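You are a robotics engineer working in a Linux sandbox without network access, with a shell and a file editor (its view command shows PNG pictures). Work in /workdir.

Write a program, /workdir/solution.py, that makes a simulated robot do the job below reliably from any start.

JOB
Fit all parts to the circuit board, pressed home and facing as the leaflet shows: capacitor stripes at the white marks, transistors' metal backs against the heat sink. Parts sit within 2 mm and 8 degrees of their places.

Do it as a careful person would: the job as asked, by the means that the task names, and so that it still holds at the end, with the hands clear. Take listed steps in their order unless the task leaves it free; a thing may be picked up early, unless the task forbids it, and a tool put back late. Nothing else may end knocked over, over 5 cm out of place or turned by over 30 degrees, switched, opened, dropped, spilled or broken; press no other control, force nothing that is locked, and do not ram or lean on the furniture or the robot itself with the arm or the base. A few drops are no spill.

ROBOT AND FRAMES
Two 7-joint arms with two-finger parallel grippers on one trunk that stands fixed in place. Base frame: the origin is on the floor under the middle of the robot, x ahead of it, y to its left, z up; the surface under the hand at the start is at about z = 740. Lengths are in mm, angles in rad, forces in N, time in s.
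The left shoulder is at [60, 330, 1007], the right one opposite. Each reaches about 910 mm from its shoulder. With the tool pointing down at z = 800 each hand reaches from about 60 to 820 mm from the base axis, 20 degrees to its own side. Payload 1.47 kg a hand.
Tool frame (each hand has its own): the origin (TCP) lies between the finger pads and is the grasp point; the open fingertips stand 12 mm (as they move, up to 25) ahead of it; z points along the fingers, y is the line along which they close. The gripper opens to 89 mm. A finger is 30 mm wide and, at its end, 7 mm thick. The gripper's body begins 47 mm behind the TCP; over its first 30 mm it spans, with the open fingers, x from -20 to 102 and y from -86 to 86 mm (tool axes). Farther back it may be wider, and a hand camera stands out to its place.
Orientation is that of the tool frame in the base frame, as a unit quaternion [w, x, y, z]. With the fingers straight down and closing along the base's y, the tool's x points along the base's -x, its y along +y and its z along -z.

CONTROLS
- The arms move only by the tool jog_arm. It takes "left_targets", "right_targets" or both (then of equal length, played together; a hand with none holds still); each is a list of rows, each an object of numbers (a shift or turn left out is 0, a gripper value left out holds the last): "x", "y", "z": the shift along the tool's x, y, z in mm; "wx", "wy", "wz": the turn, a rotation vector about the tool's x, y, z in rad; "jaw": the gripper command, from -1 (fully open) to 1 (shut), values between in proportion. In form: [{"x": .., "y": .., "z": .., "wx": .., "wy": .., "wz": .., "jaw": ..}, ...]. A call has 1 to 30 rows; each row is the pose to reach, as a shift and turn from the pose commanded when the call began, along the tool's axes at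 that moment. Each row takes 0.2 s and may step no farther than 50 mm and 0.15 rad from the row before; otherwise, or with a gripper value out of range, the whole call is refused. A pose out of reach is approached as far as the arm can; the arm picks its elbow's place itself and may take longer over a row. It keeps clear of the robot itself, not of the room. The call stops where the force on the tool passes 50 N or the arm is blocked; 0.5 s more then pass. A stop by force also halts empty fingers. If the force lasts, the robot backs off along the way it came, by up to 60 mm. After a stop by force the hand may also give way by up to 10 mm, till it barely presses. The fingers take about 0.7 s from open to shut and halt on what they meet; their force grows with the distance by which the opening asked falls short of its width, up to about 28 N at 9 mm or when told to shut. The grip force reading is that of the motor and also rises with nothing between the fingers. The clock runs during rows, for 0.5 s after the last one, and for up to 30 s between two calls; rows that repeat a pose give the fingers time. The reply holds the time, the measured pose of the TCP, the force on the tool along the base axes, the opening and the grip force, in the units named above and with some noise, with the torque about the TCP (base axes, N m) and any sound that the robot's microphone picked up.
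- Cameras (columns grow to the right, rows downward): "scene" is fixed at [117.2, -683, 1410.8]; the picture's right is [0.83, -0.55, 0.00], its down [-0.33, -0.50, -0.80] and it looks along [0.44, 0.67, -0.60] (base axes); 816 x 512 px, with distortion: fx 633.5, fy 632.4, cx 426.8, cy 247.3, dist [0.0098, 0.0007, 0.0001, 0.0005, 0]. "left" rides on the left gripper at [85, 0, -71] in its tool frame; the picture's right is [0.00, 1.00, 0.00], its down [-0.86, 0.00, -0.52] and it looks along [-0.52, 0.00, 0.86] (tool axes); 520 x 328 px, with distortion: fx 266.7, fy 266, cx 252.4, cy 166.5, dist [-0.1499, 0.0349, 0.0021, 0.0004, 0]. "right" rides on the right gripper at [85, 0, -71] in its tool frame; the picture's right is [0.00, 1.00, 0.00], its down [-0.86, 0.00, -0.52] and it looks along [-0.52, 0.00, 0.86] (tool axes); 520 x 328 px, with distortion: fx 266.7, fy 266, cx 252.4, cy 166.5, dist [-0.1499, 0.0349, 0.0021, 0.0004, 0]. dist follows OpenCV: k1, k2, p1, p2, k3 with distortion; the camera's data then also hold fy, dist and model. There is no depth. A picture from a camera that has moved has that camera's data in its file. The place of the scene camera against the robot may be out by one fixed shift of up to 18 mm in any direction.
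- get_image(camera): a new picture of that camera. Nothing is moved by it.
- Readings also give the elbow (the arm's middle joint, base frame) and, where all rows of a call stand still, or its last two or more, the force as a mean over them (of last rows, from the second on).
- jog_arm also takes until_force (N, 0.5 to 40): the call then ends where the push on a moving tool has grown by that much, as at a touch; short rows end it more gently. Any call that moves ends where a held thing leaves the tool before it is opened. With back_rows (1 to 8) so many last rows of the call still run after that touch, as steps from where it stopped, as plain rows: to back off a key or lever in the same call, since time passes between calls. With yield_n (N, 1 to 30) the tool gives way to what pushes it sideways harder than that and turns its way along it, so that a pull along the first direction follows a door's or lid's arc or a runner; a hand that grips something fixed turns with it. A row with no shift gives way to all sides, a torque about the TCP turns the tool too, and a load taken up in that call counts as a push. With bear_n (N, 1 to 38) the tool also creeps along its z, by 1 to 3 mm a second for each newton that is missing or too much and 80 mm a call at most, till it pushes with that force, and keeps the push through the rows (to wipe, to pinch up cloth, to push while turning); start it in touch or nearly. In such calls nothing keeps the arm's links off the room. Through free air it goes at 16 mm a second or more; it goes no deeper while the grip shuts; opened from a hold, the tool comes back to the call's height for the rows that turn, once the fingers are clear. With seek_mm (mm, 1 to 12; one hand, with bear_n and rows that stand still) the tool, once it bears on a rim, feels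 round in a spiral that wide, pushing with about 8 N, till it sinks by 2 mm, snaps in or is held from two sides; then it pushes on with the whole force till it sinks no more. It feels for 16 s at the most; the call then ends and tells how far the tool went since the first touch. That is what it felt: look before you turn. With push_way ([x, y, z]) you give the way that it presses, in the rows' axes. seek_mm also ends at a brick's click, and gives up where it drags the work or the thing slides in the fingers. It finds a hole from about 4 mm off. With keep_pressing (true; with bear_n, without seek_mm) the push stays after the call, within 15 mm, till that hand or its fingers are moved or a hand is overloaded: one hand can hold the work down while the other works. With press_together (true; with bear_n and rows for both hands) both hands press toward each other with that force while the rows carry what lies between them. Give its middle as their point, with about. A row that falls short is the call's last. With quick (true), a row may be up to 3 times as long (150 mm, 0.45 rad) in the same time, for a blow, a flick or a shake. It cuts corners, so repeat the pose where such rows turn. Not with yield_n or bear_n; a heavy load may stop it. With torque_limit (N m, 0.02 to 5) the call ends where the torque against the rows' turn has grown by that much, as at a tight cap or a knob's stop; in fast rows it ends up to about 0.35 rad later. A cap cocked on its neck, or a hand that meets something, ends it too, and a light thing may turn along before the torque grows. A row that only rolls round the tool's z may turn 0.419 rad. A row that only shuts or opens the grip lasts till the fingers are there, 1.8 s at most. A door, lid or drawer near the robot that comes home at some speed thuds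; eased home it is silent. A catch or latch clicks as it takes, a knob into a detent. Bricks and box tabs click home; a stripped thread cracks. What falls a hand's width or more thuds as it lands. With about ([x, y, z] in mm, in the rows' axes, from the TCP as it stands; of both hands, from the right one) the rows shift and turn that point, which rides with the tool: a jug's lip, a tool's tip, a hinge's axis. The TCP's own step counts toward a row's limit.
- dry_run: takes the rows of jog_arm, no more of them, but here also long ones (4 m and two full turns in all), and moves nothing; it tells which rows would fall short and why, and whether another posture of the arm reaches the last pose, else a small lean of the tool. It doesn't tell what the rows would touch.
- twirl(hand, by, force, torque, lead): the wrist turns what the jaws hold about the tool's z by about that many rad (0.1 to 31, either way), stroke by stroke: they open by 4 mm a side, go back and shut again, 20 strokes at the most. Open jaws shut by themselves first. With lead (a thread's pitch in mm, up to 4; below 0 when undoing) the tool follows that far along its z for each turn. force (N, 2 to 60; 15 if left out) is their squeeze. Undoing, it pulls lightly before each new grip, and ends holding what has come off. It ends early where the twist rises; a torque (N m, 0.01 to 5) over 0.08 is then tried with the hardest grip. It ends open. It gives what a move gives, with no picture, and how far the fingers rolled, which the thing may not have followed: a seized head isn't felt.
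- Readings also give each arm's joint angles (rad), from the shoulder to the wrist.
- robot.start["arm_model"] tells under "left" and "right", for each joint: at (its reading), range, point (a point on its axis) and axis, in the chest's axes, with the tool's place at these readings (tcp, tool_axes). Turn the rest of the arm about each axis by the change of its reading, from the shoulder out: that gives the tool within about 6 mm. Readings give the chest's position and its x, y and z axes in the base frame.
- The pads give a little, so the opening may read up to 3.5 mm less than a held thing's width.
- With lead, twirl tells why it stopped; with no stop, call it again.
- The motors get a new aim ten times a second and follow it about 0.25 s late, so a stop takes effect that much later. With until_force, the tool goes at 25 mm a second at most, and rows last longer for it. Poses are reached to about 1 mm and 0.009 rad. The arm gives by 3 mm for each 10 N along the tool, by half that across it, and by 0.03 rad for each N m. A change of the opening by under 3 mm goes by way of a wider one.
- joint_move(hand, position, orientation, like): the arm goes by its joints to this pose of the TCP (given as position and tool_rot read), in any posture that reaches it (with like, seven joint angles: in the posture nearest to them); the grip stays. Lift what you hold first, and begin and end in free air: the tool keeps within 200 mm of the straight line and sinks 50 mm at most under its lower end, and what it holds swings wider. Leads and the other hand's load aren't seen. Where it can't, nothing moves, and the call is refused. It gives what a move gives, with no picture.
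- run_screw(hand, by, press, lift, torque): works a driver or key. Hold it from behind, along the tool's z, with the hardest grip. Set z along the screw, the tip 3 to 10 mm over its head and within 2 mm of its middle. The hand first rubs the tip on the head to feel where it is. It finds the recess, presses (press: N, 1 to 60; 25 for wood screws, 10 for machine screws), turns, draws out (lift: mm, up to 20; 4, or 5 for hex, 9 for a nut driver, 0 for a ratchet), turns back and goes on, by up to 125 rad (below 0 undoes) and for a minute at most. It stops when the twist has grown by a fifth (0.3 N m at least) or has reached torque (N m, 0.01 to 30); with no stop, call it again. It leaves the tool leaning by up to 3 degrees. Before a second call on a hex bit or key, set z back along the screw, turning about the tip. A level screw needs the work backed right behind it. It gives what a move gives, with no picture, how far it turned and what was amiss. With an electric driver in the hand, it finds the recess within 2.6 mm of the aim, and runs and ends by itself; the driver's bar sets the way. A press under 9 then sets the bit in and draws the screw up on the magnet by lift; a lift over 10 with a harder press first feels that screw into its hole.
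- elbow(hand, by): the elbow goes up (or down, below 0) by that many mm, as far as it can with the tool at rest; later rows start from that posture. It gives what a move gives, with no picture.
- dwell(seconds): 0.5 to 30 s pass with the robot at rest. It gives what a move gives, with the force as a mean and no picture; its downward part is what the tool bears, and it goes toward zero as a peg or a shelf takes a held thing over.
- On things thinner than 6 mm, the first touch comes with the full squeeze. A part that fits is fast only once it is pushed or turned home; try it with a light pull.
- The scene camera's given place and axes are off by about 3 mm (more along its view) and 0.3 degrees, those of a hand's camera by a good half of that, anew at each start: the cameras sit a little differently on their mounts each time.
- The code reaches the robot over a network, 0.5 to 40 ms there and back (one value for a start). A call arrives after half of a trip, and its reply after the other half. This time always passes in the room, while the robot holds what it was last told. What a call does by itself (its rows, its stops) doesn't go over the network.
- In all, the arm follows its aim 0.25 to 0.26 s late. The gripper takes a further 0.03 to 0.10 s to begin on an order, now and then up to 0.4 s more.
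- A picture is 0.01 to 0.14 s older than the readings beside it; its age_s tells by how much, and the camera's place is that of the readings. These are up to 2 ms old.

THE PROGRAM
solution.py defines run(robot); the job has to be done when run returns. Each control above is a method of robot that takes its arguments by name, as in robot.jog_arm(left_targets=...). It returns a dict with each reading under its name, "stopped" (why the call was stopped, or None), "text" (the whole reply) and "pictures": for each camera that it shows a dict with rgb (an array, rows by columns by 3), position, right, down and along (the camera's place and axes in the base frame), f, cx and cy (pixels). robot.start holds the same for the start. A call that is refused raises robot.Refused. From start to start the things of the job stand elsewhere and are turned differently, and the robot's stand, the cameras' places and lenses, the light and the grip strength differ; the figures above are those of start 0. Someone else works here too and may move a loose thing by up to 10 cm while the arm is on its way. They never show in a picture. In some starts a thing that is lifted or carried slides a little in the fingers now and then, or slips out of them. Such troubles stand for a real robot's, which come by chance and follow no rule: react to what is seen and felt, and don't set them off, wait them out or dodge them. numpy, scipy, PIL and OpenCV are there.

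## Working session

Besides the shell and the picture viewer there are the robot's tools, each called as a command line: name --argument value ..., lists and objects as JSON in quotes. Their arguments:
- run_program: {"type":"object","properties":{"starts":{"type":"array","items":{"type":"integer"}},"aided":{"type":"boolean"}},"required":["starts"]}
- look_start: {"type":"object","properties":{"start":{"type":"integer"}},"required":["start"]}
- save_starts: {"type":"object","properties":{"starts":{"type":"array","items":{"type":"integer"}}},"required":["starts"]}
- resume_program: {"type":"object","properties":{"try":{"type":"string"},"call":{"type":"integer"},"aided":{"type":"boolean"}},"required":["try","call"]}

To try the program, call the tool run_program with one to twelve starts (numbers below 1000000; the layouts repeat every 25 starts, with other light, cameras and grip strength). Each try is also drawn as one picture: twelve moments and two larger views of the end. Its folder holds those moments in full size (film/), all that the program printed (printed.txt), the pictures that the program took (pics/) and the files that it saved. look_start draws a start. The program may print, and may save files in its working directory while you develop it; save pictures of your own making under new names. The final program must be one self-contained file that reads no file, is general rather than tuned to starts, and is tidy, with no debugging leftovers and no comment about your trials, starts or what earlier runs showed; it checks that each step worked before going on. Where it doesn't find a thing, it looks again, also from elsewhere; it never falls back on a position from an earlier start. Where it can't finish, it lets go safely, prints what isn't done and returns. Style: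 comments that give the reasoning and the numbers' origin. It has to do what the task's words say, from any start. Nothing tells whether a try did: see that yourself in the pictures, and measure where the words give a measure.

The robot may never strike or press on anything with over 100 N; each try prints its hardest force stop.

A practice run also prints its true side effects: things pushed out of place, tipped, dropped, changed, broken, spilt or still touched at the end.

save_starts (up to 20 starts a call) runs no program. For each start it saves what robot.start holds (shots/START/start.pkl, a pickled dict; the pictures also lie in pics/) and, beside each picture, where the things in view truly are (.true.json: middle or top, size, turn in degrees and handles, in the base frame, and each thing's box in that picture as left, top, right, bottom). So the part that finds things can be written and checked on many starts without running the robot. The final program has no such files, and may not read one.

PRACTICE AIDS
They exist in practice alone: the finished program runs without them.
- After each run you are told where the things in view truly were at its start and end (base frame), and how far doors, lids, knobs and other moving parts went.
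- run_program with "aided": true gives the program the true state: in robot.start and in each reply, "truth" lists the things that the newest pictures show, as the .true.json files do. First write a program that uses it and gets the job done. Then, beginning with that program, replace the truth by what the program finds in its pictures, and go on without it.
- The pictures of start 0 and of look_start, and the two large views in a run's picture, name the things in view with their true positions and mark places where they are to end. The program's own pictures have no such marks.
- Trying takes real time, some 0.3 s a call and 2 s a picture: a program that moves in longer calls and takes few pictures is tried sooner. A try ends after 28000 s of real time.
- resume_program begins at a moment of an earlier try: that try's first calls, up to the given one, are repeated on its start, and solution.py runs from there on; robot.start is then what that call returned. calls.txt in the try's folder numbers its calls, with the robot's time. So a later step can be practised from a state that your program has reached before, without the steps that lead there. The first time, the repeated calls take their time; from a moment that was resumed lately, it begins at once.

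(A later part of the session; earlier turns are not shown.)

```bash
cd /workdir; for n in "capacitor" "screw" "orange" "yellow" ; do echo "== $n"; awk -v n="$n" '/^---/{s=$3} index($0,n)==1{print s, $0}' truth.txt | sed -E 's/ [a-z ]+ +\[/ [/; s/\[2[0-9], [0-9]+, [0-9]+\] (-?[0-9]+ [0-9]+ )/\1/' | paste - - | cut -c1-140; done; grep power truth.txt | awk '{print $9,$10}' | sort | uniq -c
```

```text
== capacitor
0 [605, -289, 776] 0 0 [757, 795] 	0 [701, -229, 753] 135 90 [737, 768] 
0 [714, -327, 759] 110 180 [740, 778] 	1 [705, -339, 776] 0 0 [757, 795] 
1 [705, -279, 776] -90 0 [757, 795] 	1 [748, -496, 752] 179 90 [738, 767] 
2 [743, -209, 757] -35 29 [733, 781] 	2 [745, -238, 759] -6 180 [740, 778] 
2 [775, -46, 752] -88 90 [735, 770] 	3 [673, -435, 753] -65 90 [737, 768] 
3 [742, -322, 757] 109 26 [735, 780] 	3 [776, -221, 753] 79 90 [738, 767] 
4 [614, -381, 758] 126 38 [732, 783] 	4 [724, -177, 752] 69 90 [738, 767] 
4 [755, -232, 753] 6 90 [738, 767] 	5 [583, -423, 752] -174 90 [738, 767] 
5 [605, -229, 776] -90 0 [757, 795] 	5 [708, -284, 759] 95 180 [740, 778] 
6 [574, -462, 753] 100 90 [735, 770] 	6 [597, -211, 759] -122 180 [740, 778] 
6 [625, -323, 753] 135 90 [737, 769] 	7 [629, -78, 763] -97 90 [749, 778] 
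7 [692, -213, 758] -103 54 [735, 780] 	7 [735, -99, 753] -174 90 [736, 769] 
8 [597, -322, 753] -174 90 [737, 768] 	8 [621, -193, 753] 86 90 [736, 769] 
8 [629, -365, 753] -145 90 [735, 770] 	9 [516, -374, 753] -130 90 [736, 769] 
9 [618, -266, 764] -175 90 [751, 777] 	9 [655, -196, 753] -166 90 [739, 766] 
10 [465, -433, 752] 103 90 [740, 765] 	10 [505, -289, 776] 0 0 [757, 795] 
10 [599, -223, 753] -93 90 [735, 770] 	11 [550, -203, 776] -78 0 [757, 795] 
11 [638, -290, 760] -21 121 [736, 785] 	11 [656, -336, 759] 65 180 [740, 778] 
12 [690, -381, 752] -14 90 [738, 767] 	12 [761, -263, 753] -81 90 [739, 766] 
12 [765, -181, 752] -35 90 [738, 767] 	13 [655, -179, 776] -90 0 [757, 795] 
13 [666, -390, 752] -166 90 [740, 765] 	13 [705, -176, 763] 166 90 [746, 780] 
14 [605, -339, 776] 0 0 [757, 795] 	14 [607, -508, 753] 125 90 [736, 769] 
14 [658, -288, 763] 17 90 [749, 778] 	15 [670, -333, 770] -158 10 [749, 791] 
15 [673, -366, 768] 177 26 [746, 791] 	15 [693, -263, 752] -90 90 [739, 766] 
16 [671, -59, 764] 168 90 [749, 778] 	16 [706, -172, 752] 164 90 [738, 767] 
16 [733, -226, 753] -177 90 [735, 770] 	17 [605, -229, 776] -90 0 [757, 795] 
17 [650, -456, 753] -144 90 [738, 767] 	17 [714, -306, 759] -108 180 [740, 778] 
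18 [570, -426, 759] 19 180 [740, 778] 	18 [572, -177, 764] -157 90 [747, 780] 
18 [596, -293, 752] -104 90 [739, 766] 	19 [518, -397, 753] -12 90 [735, 770] 
19 [555, -179, 776] -90 0 [757, 795] 	19 [663, -293, 753] 91 90 [740, 765] 
20 [605, -349, 776] 90 0 [757, 795] 	20 [698, -171, 752] -139 90 [738, 767] 
20 [719, -267, 753] -134 90 [737, 768] 	21 [605, -189, 776] 0 0 [757, 795] 
21 [632, -346, 753] 46 90 [738, 767] 	21 [705, -87, 753] -91 90 [737, 769] 
22 [755, -189, 776] 0 0 [757, 795] 	22 [755, -129, 776] -90 0 [757, 795] 
22 [773, -318, 753] 11 90 [739, 766] 	23 [747, -454, 753] 9 90 [737, 768] 
23 [812, -319, 752] 110 90 [735, 770] 	23 [813, -282, 752] -93 90 [738, 767] 
24 [504, -105, 777] 90 0 [758, 796] 	24 [603, -237, 752] 153 90 [735, 770] 
24 [625, -261, 752] -83 90 [735, 770] 	
== screw
0 [363, 113, 758] 5 90 [751, 765] 	0 [441, 12, 758] -134 90 [751, 765] 
1 [471, 202, 758] -17 90 [751, 765] 	1 [546, 32, 758] -111 90 [751, 765] 
2 [463, 146, 758] 31 90 [751, 765] 	2 [704, 452, 747] -132 90 [740, 754] 
3 [547, 335, 747] -169 90 [740, 754] 	3 [655, 101, 758] -7 90 [751, 765] 
4 [405, -18, 758] 97 90 [751, 765] 	4 [664, 177, 758] 176 90 [751, 765] 
5 [352, 44, 758] 90 90 [751, 765] 	5 [508, 342, 747] -98 90 [740, 754] 
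6 [287, 351, 747] 160 90 [740, 754] 	6 [597, 231, 750] 69 52 [736, 763] 
7 [387, 300, 758] -17 90 [751, 765] 	7 [397, 114, 758] 103 90 [751, 765] 
8 [297, 143, 758] 136 90 [751, 765] 	8 [557, 142, 758] 71 90 [751, 765] 
9 [345, 347, 763] -90 180 [751, 776] 	9 [393, 70, 758] -161 90 [751, 765] 
10 [373, 358, 747] 90 90 [740, 754] 	10 [463, 350, 747] -68 90 [740, 754] 
11 [336, 64, 758] -111 90 [751, 765] 	11 [356, 342, 758] 83 90 [751, 765] 
12 [472, 90, 758] 151 90 [751, 765] 	12 [535, 385, 747] 166 90 [740, 754] 
13 [450, 344, 758] 173 90 [751, 765] 	13 [554, 393, 753] 20 90 [740, 766] 
14 [362, 25, 758] 128 90 [751, 765] 	14 [401, -105, 758] -102 90 [751, 765] 
15 [391, 302, 758] 126 90 [751, 765] 	15 [713, 185, 747] -71 90 [740, 754] 
16 [387, 257, 758] -66 90 [751, 765] 	16 [696, 120, 747] -105 90 [740, 754] 
17 [379, 171, 758] -13 90 [751, 765] 	17 [384, 70, 758] -31 90 [751, 765] 
18 [249, 171, 758] 55 90 [751, 765] 	18 [416, 357, 747] -29 90 [740, 754] 
19 [369, 270, 763] -107 3 [751, 776] 	19 [597, 87, 758] 46 90 [751, 765] 
20 [395, 16, 758] 79 90 [751, 765] 	20 [674, 200, 763] 90 180 [751, 776] 
21 [461, 492, 747] -23 90 [740, 754] 	21 [710, 287, 747] -43 90 [740, 754] 
22 [524, 287, 758] -136 90 [751, 765] 	22 [533, 349, 758] -134 90 [751, 765] 
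23 [557, 374, 747] -41 90 [740, 754] 	23 [691, 352, 747] 129 90 [740, 754] 
24 [296, 277, 758] 23 90 [751, 765] 	24 [313, 318, 761] -74 50 [747, 774] 
== orange
0 [409, -41, 755] -73 87 [749, 760] 	1 [756, -238, 755] 87 87 [749, 760] 
2 [707, -137, 755] 101 87 [749, 760] 	3 [530, -424, 744] 57 87 [738, 749] 
4 [691, -51, 749] -89 57 [736, 761] 	5 [401, -386, 755] 30 87 [749, 760] 
6 [485, -437, 744] 92 87 [738, 749] 	7 [418, 60, 755] -80 87 [749, 760] 
8 [552, -202, 760] 103 109 [751, 769] 	9 [471, -374, 744] 137 87 [739, 749] 
10 [312, -211, 755] -106 87 [749, 760] 	11 [612, -167, 755] -100 87 [749, 760] 
12 [531, -375, 744] -4 87 [738, 749] 	13 [739, -132, 751] 97 118 [740, 762] 
14 [394, -381, 755] 23 87 [749, 760] 	15 [584, -421, 744] 85 87 [739, 749] 
16 [380, -237, 755] -21 87 [749, 760] 	17 [703, -364, 744] -3 87 [738, 749] 
18 [589, -232, 751] 7 90 [740, 761] 	19 [343, 0, 755] 121 87 [749, 760] 
20 [703, -305, 744] 35 87 [739, 749] 	21 [371, -267, 755] 129 87 [749, 760] 
22 [824, -306, 752] -22 111 [740, 764] 	23 [462, -297, 755] 17 87 [749, 760] 
24 [588, -167, 751] 11 92 [740, 762] 	
== yellow
0 [663, -302, 755] 125 87 [749, 760] 	1 [501, -31, 755] -47 87 [749, 760] 
2 [619, -322, 744] -31 87 [739, 749] 	3 [745, -415, 744] 36 87 [738, 749] 
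4 [403, -199, 755] -18 87 [749, 760] 	5 [542, -437, 744] -94 87 [738, 749] 
6 [572, -273, 755] 19 87 [749, 760] 	7 [675, 133, 755] -98 87 [749, 760] 
8 [337, 10, 755] -123 87 [749, 760] 	9 [325, 21, 755] -139 87 [749, 760] 
10 [318, -8, 755] -110 87 [749, 760] 	11 [357, -115, 755] 145 87 [749, 760] 
12 [635, -376, 744] -173 87 [738, 749] 	13 [452, -56, 755] -165 87 [749, 760] 
14 [657, -188, 755] 44 87 [749, 760] 	15 [433, -9, 755] -148 87 [749, 760] 
16 [362, 91, 755] -8 87 [749, 760] 	17 [365, -152, 755] -52 87 [749, 760] 
18 [271, -41, 755] -52 87 [749, 760] 	19 [673, -252, 744] 56 87 [738, 749] 
20 [408, -238, 755] -103 87 [749, 760] 	21 [410, 12, 755] -42 87 [749, 760] 
22 [567, 134, 755] -102 87 [749, 760] 	23 [757, -383, 755] -154 87 [749, 760] 
24 [307, 111, 755] 41 87 [749, 760] 	
     75 -90 0
     25 90 0
```

```bash
cd /workdir; python3 -c "
from PIL import Image
W=Image.new('RGB',(816*2,512*3))
for i,s in enumerate([1,2,3,4,5,6]):
    W.paste(Image.open(f'shots/{s}/pics/000_scene.png'),((i%2)*816,(i//2)*512))
W.save('v/a.png')
"
```

```text
(no output)
```

View /workdir/v/a.png

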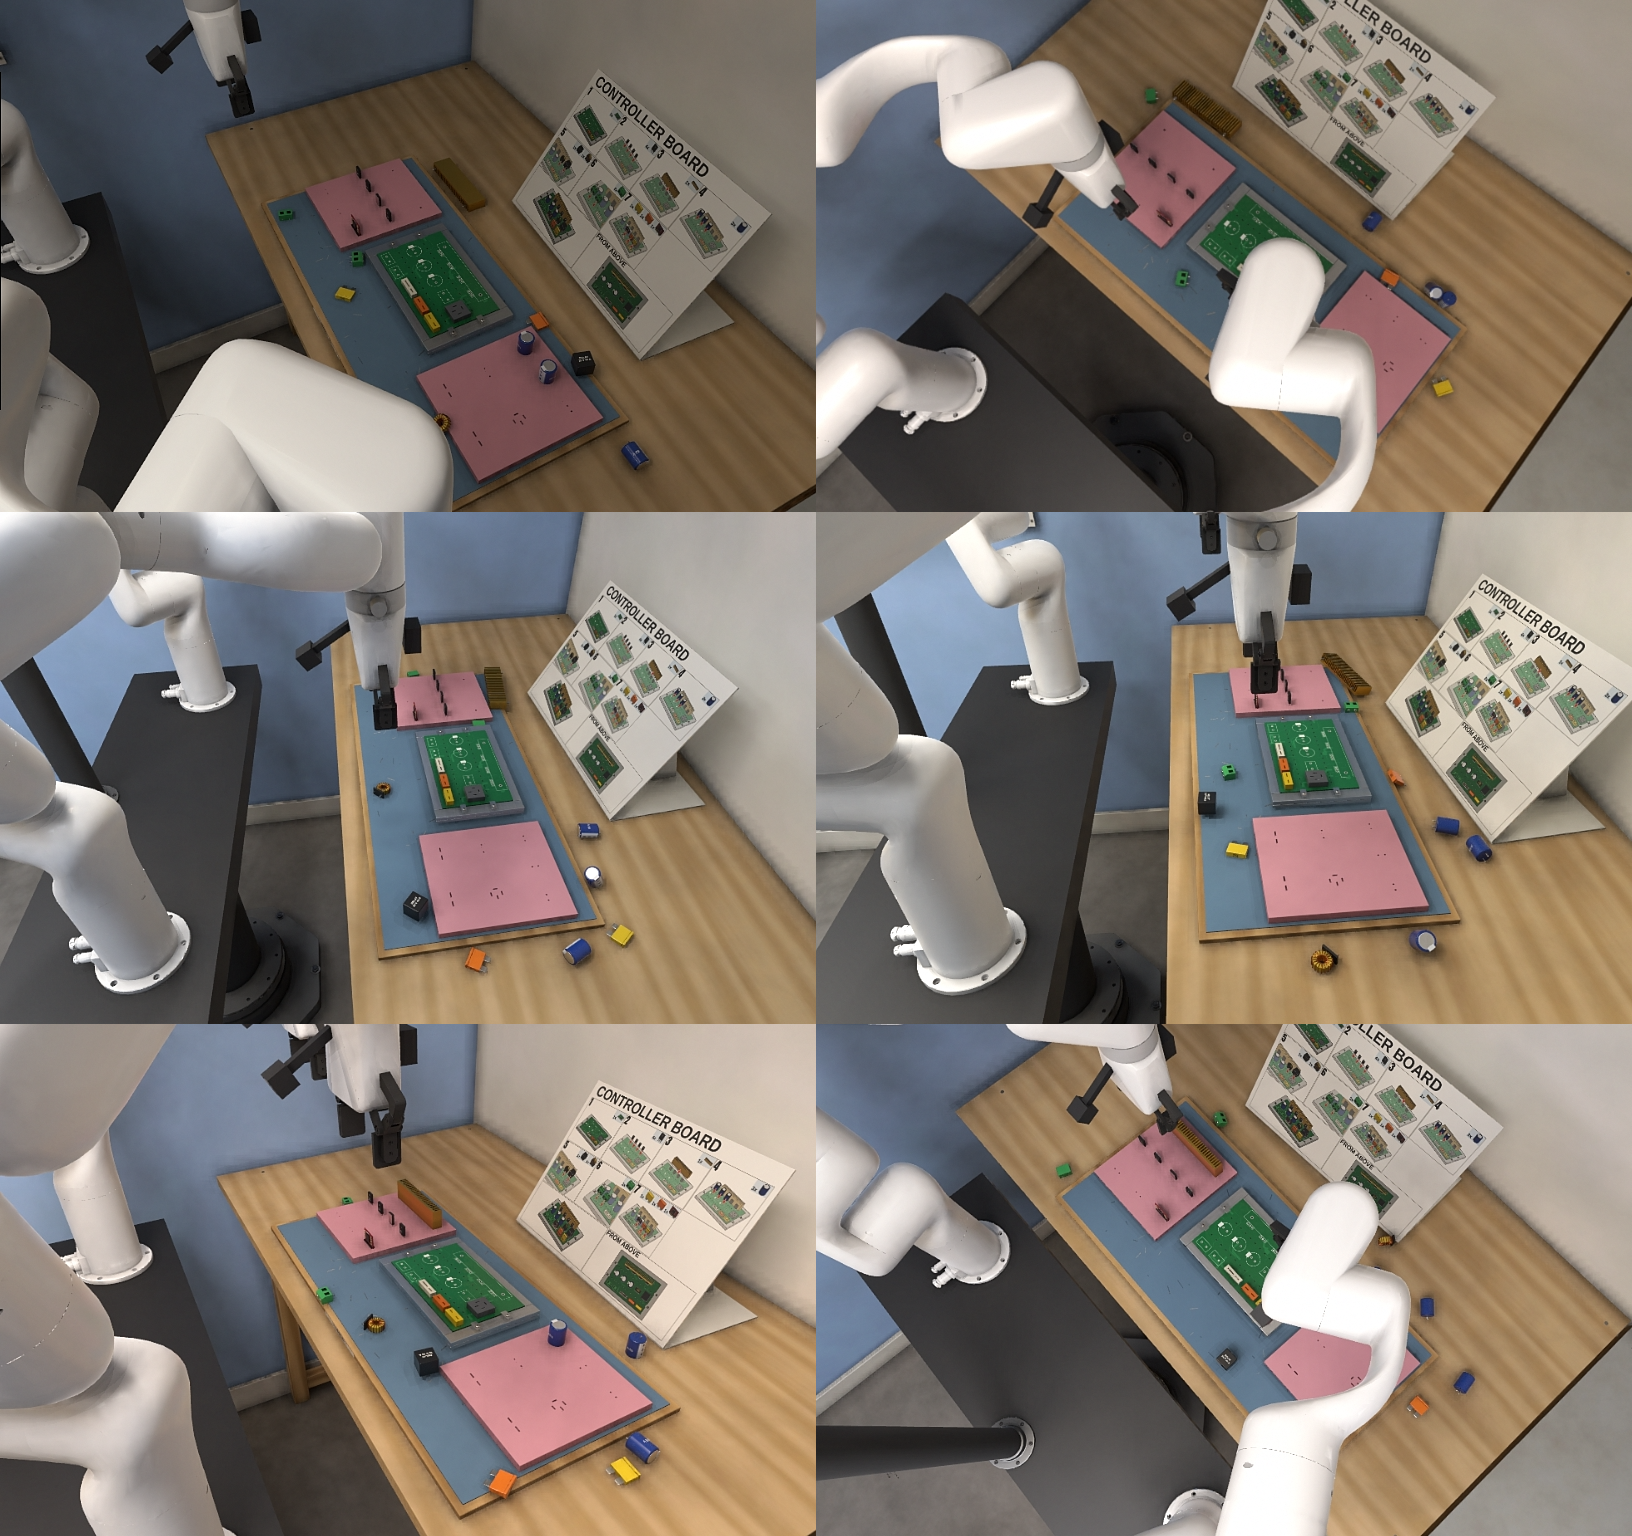

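```bash
cd /workdir; which gcc cc g++ clang; pip list 2>/dev/null | head -40; mkdir -p dev; cat > dev/base0.py <<'E'
import numpy as np, time, os, sys, pickle
from scipy.spatial.transform import Rotation as Rot
def pose(R=None,p=None):
    T=np.eye(4)
    if R is not None: T[:3,:3]=R
    if p is not None: T[:3,3]=p
    return T
def rx(a): return Rot.from_rotvec([a,0,0]).as_matrix()
def ry(a): return Rot.from_rotvec([0,a,0]).as_matrix()
def rz(a): return Rot.from_rotvec([0,0,a]).as_matrix()
inv=np.linalg.inv
DOWN=np.diag([-1.,1,-1])
CAM=np.array([85,0,-71.])
class Bot:
    def __init__(s,robot):
        s.r=robot; s.last=robot.start; s.n=0
    def T(s,h):
        q=s.last[h+'_tool_rot']
        return pose(Rot.from_quat([q[1],q[2],q[3],q[0]]).as_matrix(),s.last[h+'_position'])
    def jog(s,**k):
        t=time.time(); s.last=s.r.jog_arm(**k); s.dt=time.time()-t
        if s.last['stopped']: print('STOP',s.last['stopped'])
        return s.last
    def move(s,h,T,step=35,turn=0.14,jaw=None,**k):
        D=inv(s.T(h))@T
        w=Rot.from_matrix(D[:3,:3]).as_rotvec(); p=D[:3,3]
        n=int(max(1,np.ceil(np.linalg.norm(p)/step),np.ceil(np.linalg.norm(w)/turn)))
        if n>30:
            s.move(h,s.T(h)@pose(Rot.from_rotvec(w/2).as_matrix(),p/2),step,turn,jaw,**k); return s.move(h,T,step,turn,jaw,**k)
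        rows=[dict(zip(('x','y','z','wx','wy','wz'),map(float,np.r_[p,w]*(i+1)/n))) for i in range(n)]
        if jaw is not None:
            for r in rows: r['jaw']=jaw
        return s.jog(**{h+'_targets':rows},**k)
    def snap(s,h,name):
        r=s.r.get_image(camera=h); s.last=r
        p=dict(r['pictures'][h]); p['T']=s.T(h) if h!='scene' else None; p['truth']=r.get('truth'); p['width']=r.get(h+'_gripper_width'); p['hand']=h
        p['TL']=s.T('left');p['TR']=s.T('right')
        pickle.dump(p,open(name+'.pkl','wb')); return p
def look_pose(target,dist,yaw=0,pitch=0):
    # pitch: 0 = camera looks straight down; + = looks forward
    R=rz(yaw)@ry(-pitch+np.radians(31.1))@DOWN
    along=R@np.array([-0.5165,0,0.8563])
    return pose(R,np.array(target)-dist*along-R@CAM)
E
cat dev/base0.py > solution.py; cat >> solution.py <<'E'
def run(robot):
    print(os.getcwd(), os.listdir('.'), os.path.exists('/workdir/truth.txt'), os.cpu_count(), [a for a in dir(robot) if not a.startswith('_')])
    b=Bot(robot)
    print(robot.start['truth'])
    c=np.array([545,-39,770.])
    r=b.move('left',b.T('left')@pose(None,[0,100,0]))
    print(b.dt, r.keys(), r['text'], list(r['pictures']))
    for i,(t,d,y,p) in enumerate([(c,260,0,0),(c+[0,55,0],160,0,0),(c+[0,-55,0],160,0,0),(c+[0,55,0],160,0,0.54),(c+[0,-55,0],160,0,0.54),
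        ([605,-229,780],160,0,0.54),([708,-284,760],170,0,0.3),([583,-423,752],150,0,0.3),([542,-437,744],150,0,0.3),([401,-386,755],150,0,0.3),([413,-186,768],160,0,0.54),([389,-61,759],150,0,0.3),([352,44,758],150,0,0.3),
        ([780,-39,850],300,0,0.8),([750,-39,790],190,0,0.8),([790,-120,880],190,0,0.8),([790,40,880],190,0,0.8)]):
        T=look_pose(t,d,y,p)
        r=b.move('right',T); t0=time.time()
        b.snap('right',f'e{i}')
        print(i,round(b.dt,2),round(time.time()-t0,2),np.round(b.T('right')[:3,3]-T[:3,3],1),r['time_s'],r['right_joint angles'])
    print(b.last['text'])
E
```

```text
which: no gcc in (/usr/local/sbin:/usr/local/bin:/usr/sbin:/usr/bin:/sbin:/bin)
which: no cc in (/usr/local/sbin:/usr/local/bin:/usr/sbin:/usr/bin:/sbin:/bin)
which: no g++ in (/usr/local/sbin:/usr/local/bin:/usr/sbin:/usr/bin:/sbin:/bin)
which: no clang in (/usr/local/sbin:/usr/local/bin:/usr/sbin:/usr/bin:/sbin:/bin)
```

run_program --starts '[5]' --aided true

```text
start 5: the program crashed; ended at 4 s after 3 calls; force stops 0; side effects: none; picture: runs/003_start5/film.png
truly, at the start (base frame, mm): power transistor middle [540.0, 286.0, 771.0], turned -90.0 degrees; power transistor middle [540.0, 238.0, 771.0], turned -90.0 degrees; power transistor middle [540.0, 190.0, 771.0], turned 90.0 degrees; power transistor middle [540.0, 142.0, 771.0], turned -90.0 degrees; heat sink middle [610.0, 211.0, 778.0], turned -90.0 degrees; capacitor middle [605.0, -229.0, 776.0], turned -90.0 degrees; capacitor middle [708.0, -284.0, 759.0], turned 95.0 degrees; capacitor middle [583.0, -423.0, 752.0], turned -174.0 degrees; choke coil middle [389.0, -61.0, 759.0], turned -145.0 degrees; relay middle [413.0, -186.0, 768.0], turned 170.0 degrees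; screw terminal middle [352.0, 44.0, 758.0], turned 90.0 degrees; screw terminal middle [508.0, 342.0, 747.0], turned -98.0 degrees; logic card middle [474.0, 146.0, 772.0], turned -90.0 degrees; orange blade fuse middle [401.0, -386.0, 755.0], turned 30.0 degrees; yellow blade fuse middle [542.0, -437.0, 744.0], turned -94.0 degrees; circuit board fixture middle [545.0, -39.0, 766.0], turned -90.0 degrees
truly, at the end (base frame, mm): power transistor middle [540.0, 286.0, 771.0], turned -90.0 degrees; power transistor middle [540.0, 238.0, 771.0], turned -90.0 degrees; power transistor middle [540.0, 190.0, 771.0], turned 90.0 degrees; power transistor middle [540.0, 142.0, 771.0], turned -90.0 degrees; heat sink middle [610.0, 211.0, 778.0], turned -90.0 degrees; capacitor middle [605.0, -229.0, 776.0], turned -90.0 degrees; capacitor middle [708.0, -284.0, 759.0], turned 95.0 degrees; capacitor middle [583.0, -423.0, 752.0], turned -174.0 degrees; choke coil middle [389.0, -61.0, 759.0], turned -145.0 degrees; relay middle [413.0, -186.0, 768.0], turned 170.0 degrees; screw terminal middle [352.0, 44.0, 758.0], turned 90.0 degrees; screw terminal middle [508.0, 342.0, 747.0], turned -98.0 degrees; logic card middle [474.0, 146.0, 772.0], turned -90.0 degrees; orange blade fuse middle [401.0, -386.0, 755.0], turned 30.0 degrees; yellow blade fuse middle [542.0, -437.0, 744.0], turned -94.0 degrees; circuit board fixture middle [545.0, -39.0, 766.0], turned -90.0 degrees
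ame': 'logic card', 'centre': [474.0, 146.0, 772.0], 'size': [36.0, 7.0, 33.0], 'yaw': -90.0, 'tilt': 0, 'foot_top_z': [756.0, 789.0]}, {'name': 'orange blade fuse', 'centre': [401.0, -386.0, 755.0], 'size': [29.0, 9.0, 30.0], 'yaw': 30.0, 'tilt': 87, 'foot_top_z': [749.0, 760.0]}, {'name': 'yellow blade fuse', 'centre': [542.0, -437.0, 744.0], 'size': [29.0, 9.0, 30.0], 'yaw': -94.0, 'tilt': 87, 'foot_top_z': [738.0, 749.0]}, {'name': 'circuit board fixture', 'centre': [545.0, -39.0, 766.0], 'size': [250.0, 160.0, 29.0], 'yaw': -90.0, 'tilt': 0, 'foot_top_z': [751.0, 780.0]}]
1.0600862503051758 dict_keys(['stopped', 'text', 'time_s', 'left_position', 'left_tool_rot', 'left_force', 'left_moment', 'left_gripper_width', 'left_grip_force', 'left_joint angles', 'left_elbow', 'right_position', 'right_tool_rot', 'right_force', 'right_moment', 'right_gripper_width', 'right_grip_force', 'right_joint angles', 'right_elbow', "left joints allow a turn about the tool's z of", 'chest position', 'chest axes', 'truth', 'pictures']) time_s: 1.2
left_position: [429.4, 340.5, 1069.7]
left_tool_rot: [0.0, 0.0, 1.0, -0.001]
left_force: [0.4, -0.5, 0.7]
left_moment: [0.0, 0.02, 0.0]
left_gripper_width: 89.0
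left_grip_force: 0.1
left_joint angles: [1.119, -0.644, -0.836, 2.087, -0.459, 1.525, -2.724]
left_elbow: [32.8, 480.2, 1263.3]
right_position: [371.0, -125.3, 1083.4]
right_tool_rot: [0.0, 0.0, 1.0, 0.0]
right_force: [0.2, -1.5, -0.6]
right_moment: [-0.01, 0.0, -0.01]
right_gripper_width: 88.9
right_grip_force: 0.0
right_joint angles: [0.993, -0.382, -0.33, 2.063, -0.122, 1.443, -2.442]
right_elbow: [41.9, -392.3, 1295.9]
left joints allow a turn about the tool's z of: [1.047, -6.283]
chest position: [0.0, 0.0, 1007.0]
chest axes: [[1.0, 0.0, 0.0], [0.0, 1.0, 0.0001], [0.0, -0.0001, 1.0]] []
Traceback (most recent call last):
  File "solution.py", line 56, in run
    b.snap('right',f'e{i}')
    ~~~~~~^^^^^^^^^^^^^^^^^
  File "solution.py", line 36, in snap
    p=dict(r['pictures'][h]); p['T']=s.T(h) if h!='scene' else None; p['truth']=r.get('truth'); p['width']=r.get(h+'_gripper_width'); p['hand']=h
                                     ~~~^^^
  File "solution.py", line 18, in T
    q=s.last[h+'_tool_rot']
      ~~~~~~^^^^^^^^^^^^^^^
KeyError: 'right_tool_rot'
```

```bash
cd /workdir; head -c 600 runs/003_start5/printed.txt; echo; ls runs/003_start5; cat runs/003_start5/calls.txt | cut -c1-200; sed -i 's/r=s.r.get_image(camera=h); s.last=r/r=s.r.get_image(camera=h); s.img=r/; s/p\[.width.\]=r.get(h+._gripper_width.)/p["width"]=s.last.get(h+"_gripper_width")/' dev/base0.py solution.py; sed -i "s/print(b.last\['text'\])/print(b.img['text'], b.img.keys())/; /print(robot.start\['truth'\])/d; s/print(b.dt, r.keys().*//" solution.py
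```

```text
/workdir/runs/003_start5 ['.link', 'solution.py', 'printed.txt', 'pics'] True 2 ['Refused', 'start']
[{'name': 'power transistor', 'centre': [540.0, 286.0, 771.0], 'size': [16.0, 5.0, 33.0], 'yaw': -90.0, 'tilt': 0, 'foot_top_z': [755.0, 788.0]}, {'name': 'power transistor', 'centre': [540.0, 238.0, 771.0], 'size': [16.0, 5.0, 33.0], 'yaw': -90.0, 'tilt': 0, 'foot_top_z': [755.0, 788.0]}, {'name': 'power transistor', 'centre': [540.0, 190.0, 771.0], 'size': [16.0, 5.0, 33.0], 'yaw': 90.0, 'tilt': 0, 'foot_top_z': [755.0, 788.0]}, {'name': 'power transistor', 'centre': [540.0, 142.0, 771.0], 's
calls.txt
film
film.png
pics
printed.txt
solution.py
1 1.2 s jog_arm
2 3.7 s jog_arm
3 3.7 s get_image
```

run_program --starts '[5]' --aided true

```text
start 5: the program ran to its end; ended at 31 s after 35 calls; force stops 0; side effects: none; picture: runs/004_start5/film.png
truly, at the start (base frame, mm): power transistor middle [540.0, 286.0, 771.0], turned -90.0 degrees; power transistor middle [540.0, 238.0, 771.0], turned -90.0 degrees; power transistor middle [540.0, 190.0, 771.0], turned 90.0 degrees; power transistor middle [540.0, 142.0, 771.0], turned -90.0 degrees; heat sink middle [610.0, 211.0, 778.0], turned -90.0 degrees; capacitor middle [605.0, -229.0, 776.0], turned -90.0 degrees; capacitor middle [708.0, -284.0, 759.0], turned 95.0 degrees; capacitor middle [583.0, -423.0, 752.0], turned -174.0 degrees; choke coil middle [389.0, -61.0, 759.0], turned -145.0 degrees; relay middle [413.0, -186.0, 768.0], turned 170.0 degrees; screw terminal middle [352.0, 44.0, 758.0], turned 90.0 degrees; screw terminal middle [508.0, 342.0, 747.0], turned -98.0 degrees; logic card middle [474.0, 146.0, 772.0], turned -90.0 degrees; orange blade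 fuse middle [401.0, -386.0, 755.0], turned 30.0 degrees; yellow blade fuse middle [542.0, -437.0, 744.0], turned -94.0 degrees; circuit board fixture middle [545.0, -39.0, 766.0], turned -90.0 degrees
truly, at the end (base frame, mm): power transistor middle [540.0, 286.0, 771.0], turned -90.0 degrees; power transistor middle [540.0, 238.0, 771.0], turned -90.0 degrees; power transistor middle [540.0, 190.0, 771.0], turned 90.0 degrees; power transistor middle [540.0, 142.0, 771.0], turned -90.0 degrees; heat sink middle [610.0, 211.0, 778.0], turned -90.0 degrees; capacitor middle [605.0, -229.0, 776.0], turned -90.0 degrees; capacitor middle [708.0, -284.0, 759.0], turned 95.0 degrees; capacitor middle [583.0, -423.0, 752.0], turned -174.0 degrees; choke coil middle [389.0, -61.0, 759.0], turned -145.0 degrees; relay middle [413.0, -186.0, 768.0], turned 170.0 degrees; screw terminal middle [352.0, 44.0, 758.0], turned 90.0 degrees; screw terminal middle [508.0, 342.0, 747.0], turned -98.0 degrees; logic card middle [474.0, 146.0, 772.0], turned -90.0 degrees; orange blade fuse middle [401.0, -386.0, 755.0], turned 30.0 degrees; yellow blade fuse middle [542.0, -437.0, 744.0], turned -94.0 degrees; controller leaflet middle [861.0, -98.0, 873.0], turned -94.0 degrees
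/workdir/runs/004_start5 ['.link', 'solution.py', 'printed.txt', 'pics'] True 2 ['Refused', 'start']
0 2.51 1.45 [-11.2  -7.5   5.7] 3.7 [0.438, 1.121, -0.133, 0.412, 0.335, 2.091, -2.693]
1 0.82 1.07 [-10.9 -51.7  87.5] 4.4 [0.442, 1.159, -0.091, 0.391, 0.307, 2.066, -2.674]
2 1.35 1.49 [-0.4  0.4  0.1] 5.8 [0.382, 1.009, -0.079, 0.916, 0.239, 1.738, -2.845]
3 1.45 1.16 [ 2.2  0.2 -0.9] 7.8 [0.712, 0.579, -0.119, 1.63, 0.084, 0.942, -2.573]
4 1.04 1.14 [-0.9 -1.  -0.2] 9.2 [0.609, 0.398, -0.175, 1.922, 0.094, 0.833, -2.761]
5 2.19 1.54 [-2.5  0.3 -0.6] 11.7 [0.412, 0.428, -0.253, 1.855, 0.131, 0.873, -3.04]
6 1.24 1.1 [-5.4  4.2 -0.5] 13.2 [0.061, 1.185, 0.035, 0.548, -0.016, 1.639, -3.065]
7 1.85 1.08 [ 1.5 -0.7  1.7] 15.2 [-0.564, 0.719, 0.532, 1.559, -0.389, 1.22, -3.056]
8 0.95 1.09 [-0.9  0.6 -0.1] 16.3 [-0.703, 0.628, 0.606, 1.77, -0.424, 1.126, -3.056]
9 1.18 1.46 [-0.5  0.   0.9] 17.8 [-1.218, 0.215, 1.084, 2.386, -0.278, 0.916, -3.063]
10 1.63 1.11 [ 4.1 -0.7  0.6] 19.5 [-1.484, 0.157, 1.85, 2.512, -0.227, 0.695, -2.592]
11 1.8 1.12 [-3.  -0.8 -2.1] 21.6 [-1.656, -0.454, 2.199, 2.124, 0.578, 1.044, -2.96]
12 1.57 1.53 [-0.1  0.8  2.3] 23.7 [-1.576, -0.559, 2.285, 1.946, 0.656, 1.108, -2.78]
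13 2.12 1.13 [ 1.3  2.2 -0.7] 26.5 [-2.047, -0.735, 2.159, 1.237, 0.546, 1.216, -2.951]
14 1.6 1.15 [ 0.  -2.5  1. ] 28.1 [-2.189, -0.956, 2.297, 1.227, 0.66, 0.99, -3.005]
15 1.43 1.6 [-2.2  2.  -0.4] 29.6 [-2.41, -0.881, 2.349, 1.023, 0.565, 1.178, -3.063]
16 1.42 1.18 [  0.4 -74.9  -0.3] 30.9 [-2.576, -1.164, 2.416, 0.382, 0.583, 1.436, -2.822]
taken dict_keys(['stopped', 'text', 'taken', 'truth', 'pictures'])
```

```bash
cd /workdir; cat > dev/mont.py <<'E'
import sys,pickle,cv2,numpy as np
def mont(ims,cols,out,scale=1):
    ims=[cv2.resize(i,None,fx=scale,fy=scale,interpolation=cv2.INTER_CUBIC) if scale!=1 else i for i in ims]
    h=max(i.shape[0] for i in ims);w=max(i.shape[1] for i in ims)
    rows=(len(ims)+cols-1)//cols
    W=np.zeros((rows*h,cols*w,3),np.uint8)
    for k,i in enumerate(ims): W[k//cols*h:k//cols*h+i.shape[0],k%cols*w:k%cols*w+i.shape[1]]=i
    cv2.imwrite(out,W[...,::-1])
if __name__=='__main__':
    cols=int(sys.argv[1]);sc=float(sys.argv[2])
    mont([pickle.load(open(f,'rb'))['rgb'] if f.endswith('pkl') else cv2.imread(f)[...,::-1] for f in sys.argv[3:]],cols,'v/a.png',sc)
E
python3 dev/mont.py 2 1.7 runs/004_start5/e{2,3,4,13,14,15}.pkl
```

```text
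(no output)
```

View /workdir/v/a.png

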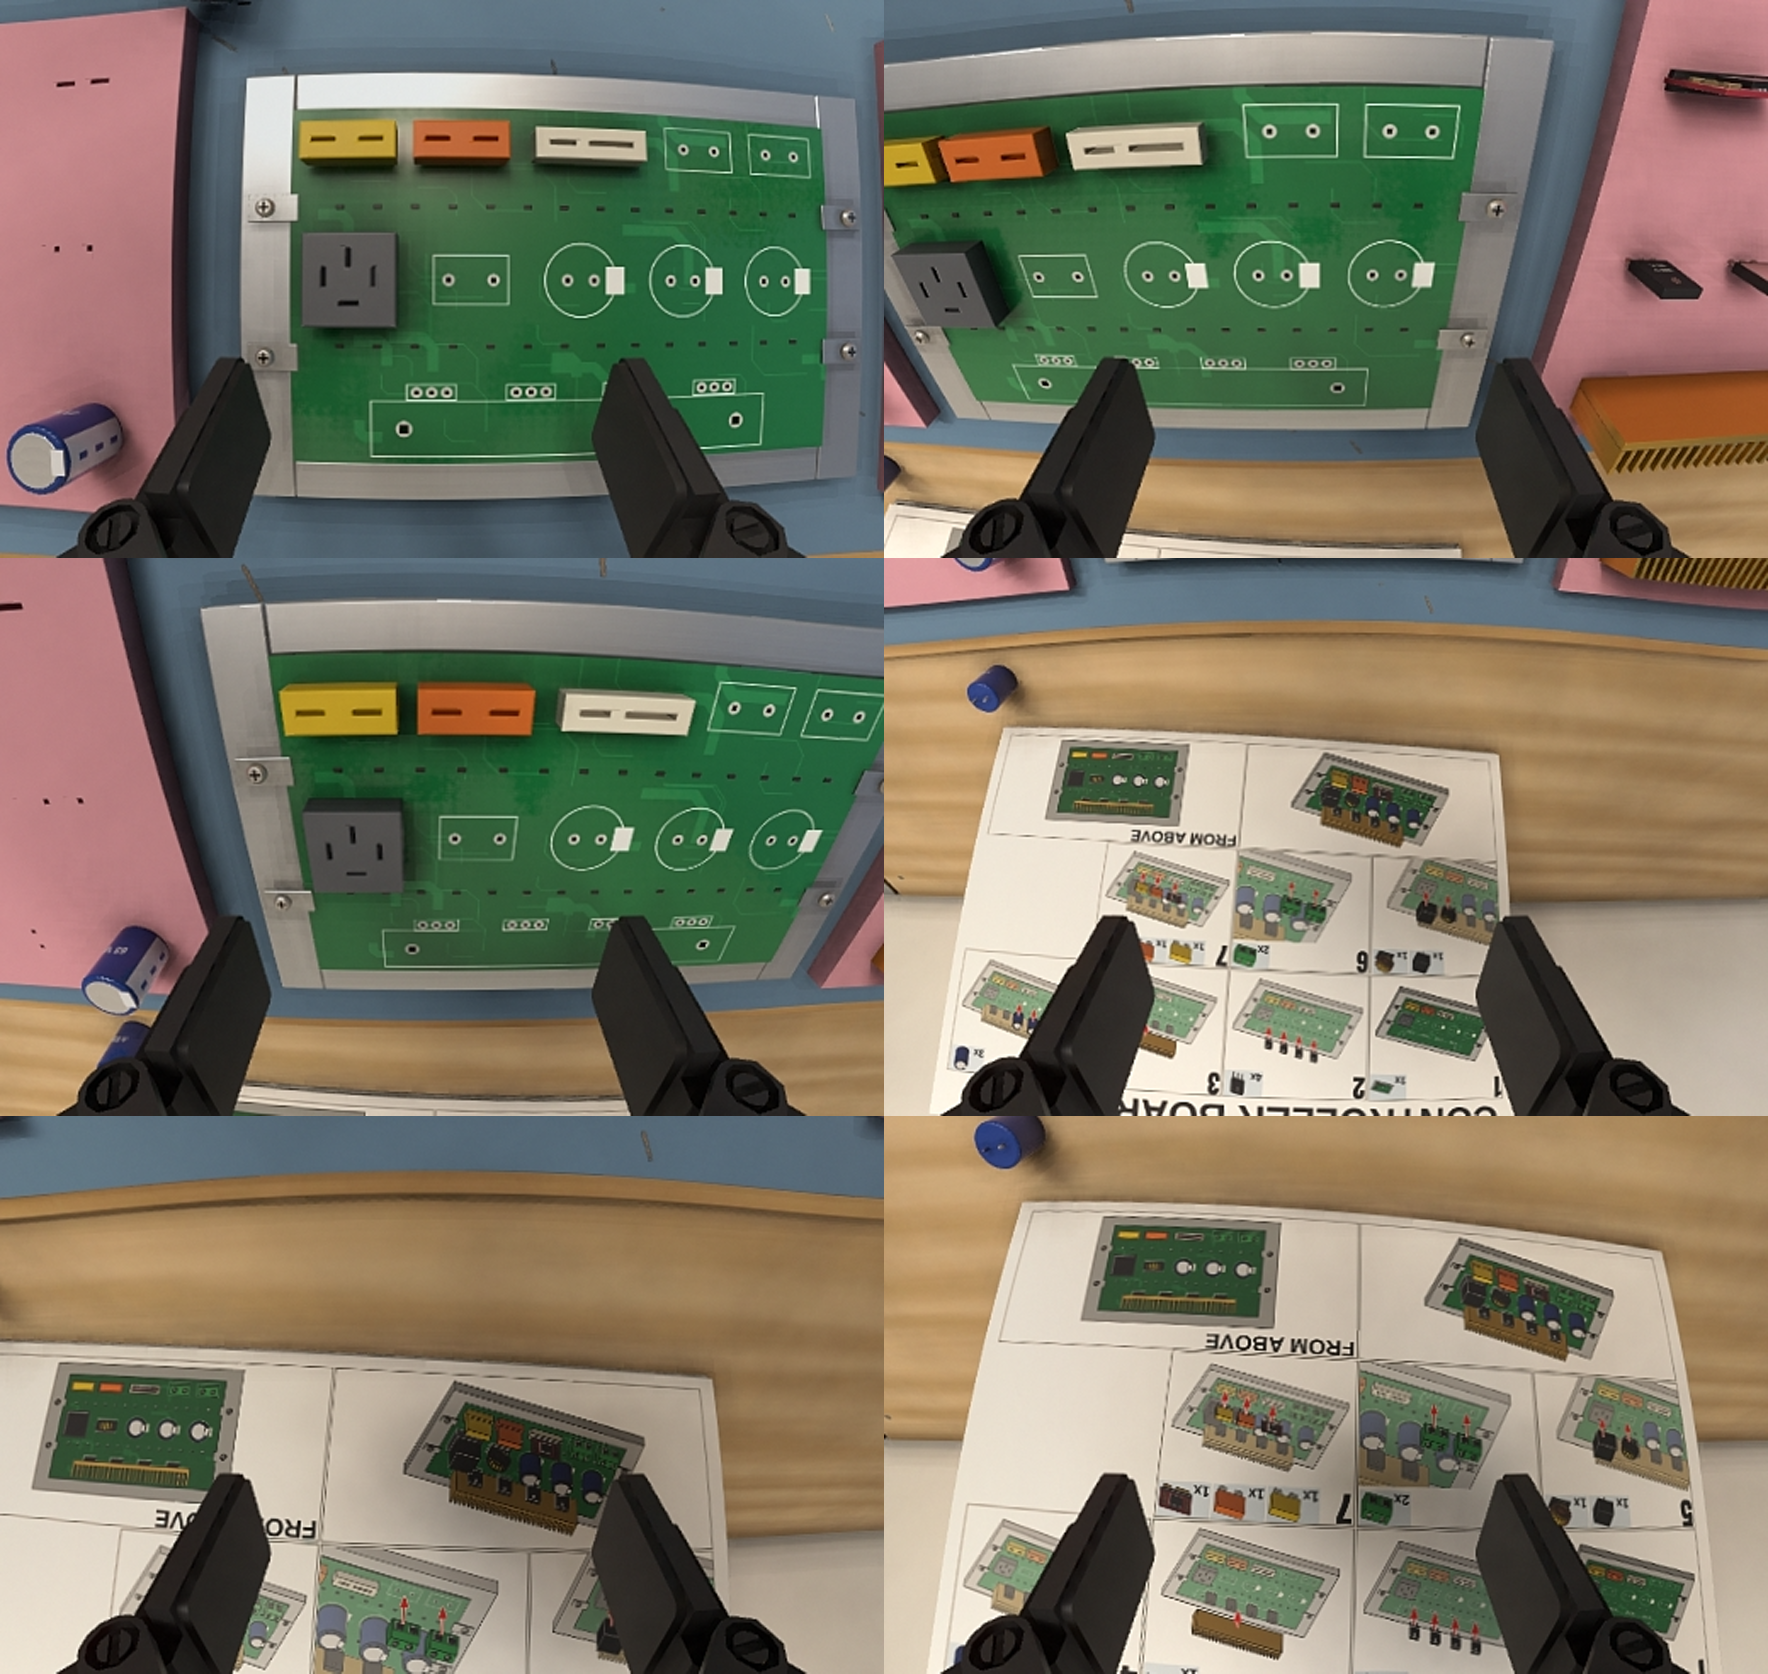

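```bash
cd /workdir; python3 - <<'E'
import sys; sys.path.insert(0,'dev')
from mont import *
ims=[]
for i in [5,6,7,8,9,10,11,12]:
    p=pickle.load(open(f'runs/004_start5/e{i}.pkl','rb'))
    ims.append(p['rgb'][166-55:166+55,252-55:252+55])
p=pickle.load(open(f'runs/004_start5/e15.pkl','rb'))
a=p['rgb'][::-1,::-1]
ims.append(a[100:210,50:160]);ims.append(a[160:270,85:195]);ims.append(a[180:290,285:395]);ims.append(a[75:185,145:255])
mont(ims,4,'v/a.png',4)
print(p['truth'][:1])
E
```

```text
[{'name': 'power transistor', 'centre': [540.0, 286.0, 771.0], 'size': [16.0, 5.0, 33.0], 'yaw': -90.0, 'tilt': 0, 'foot_top_z': [755.0, 788.0]}]
```

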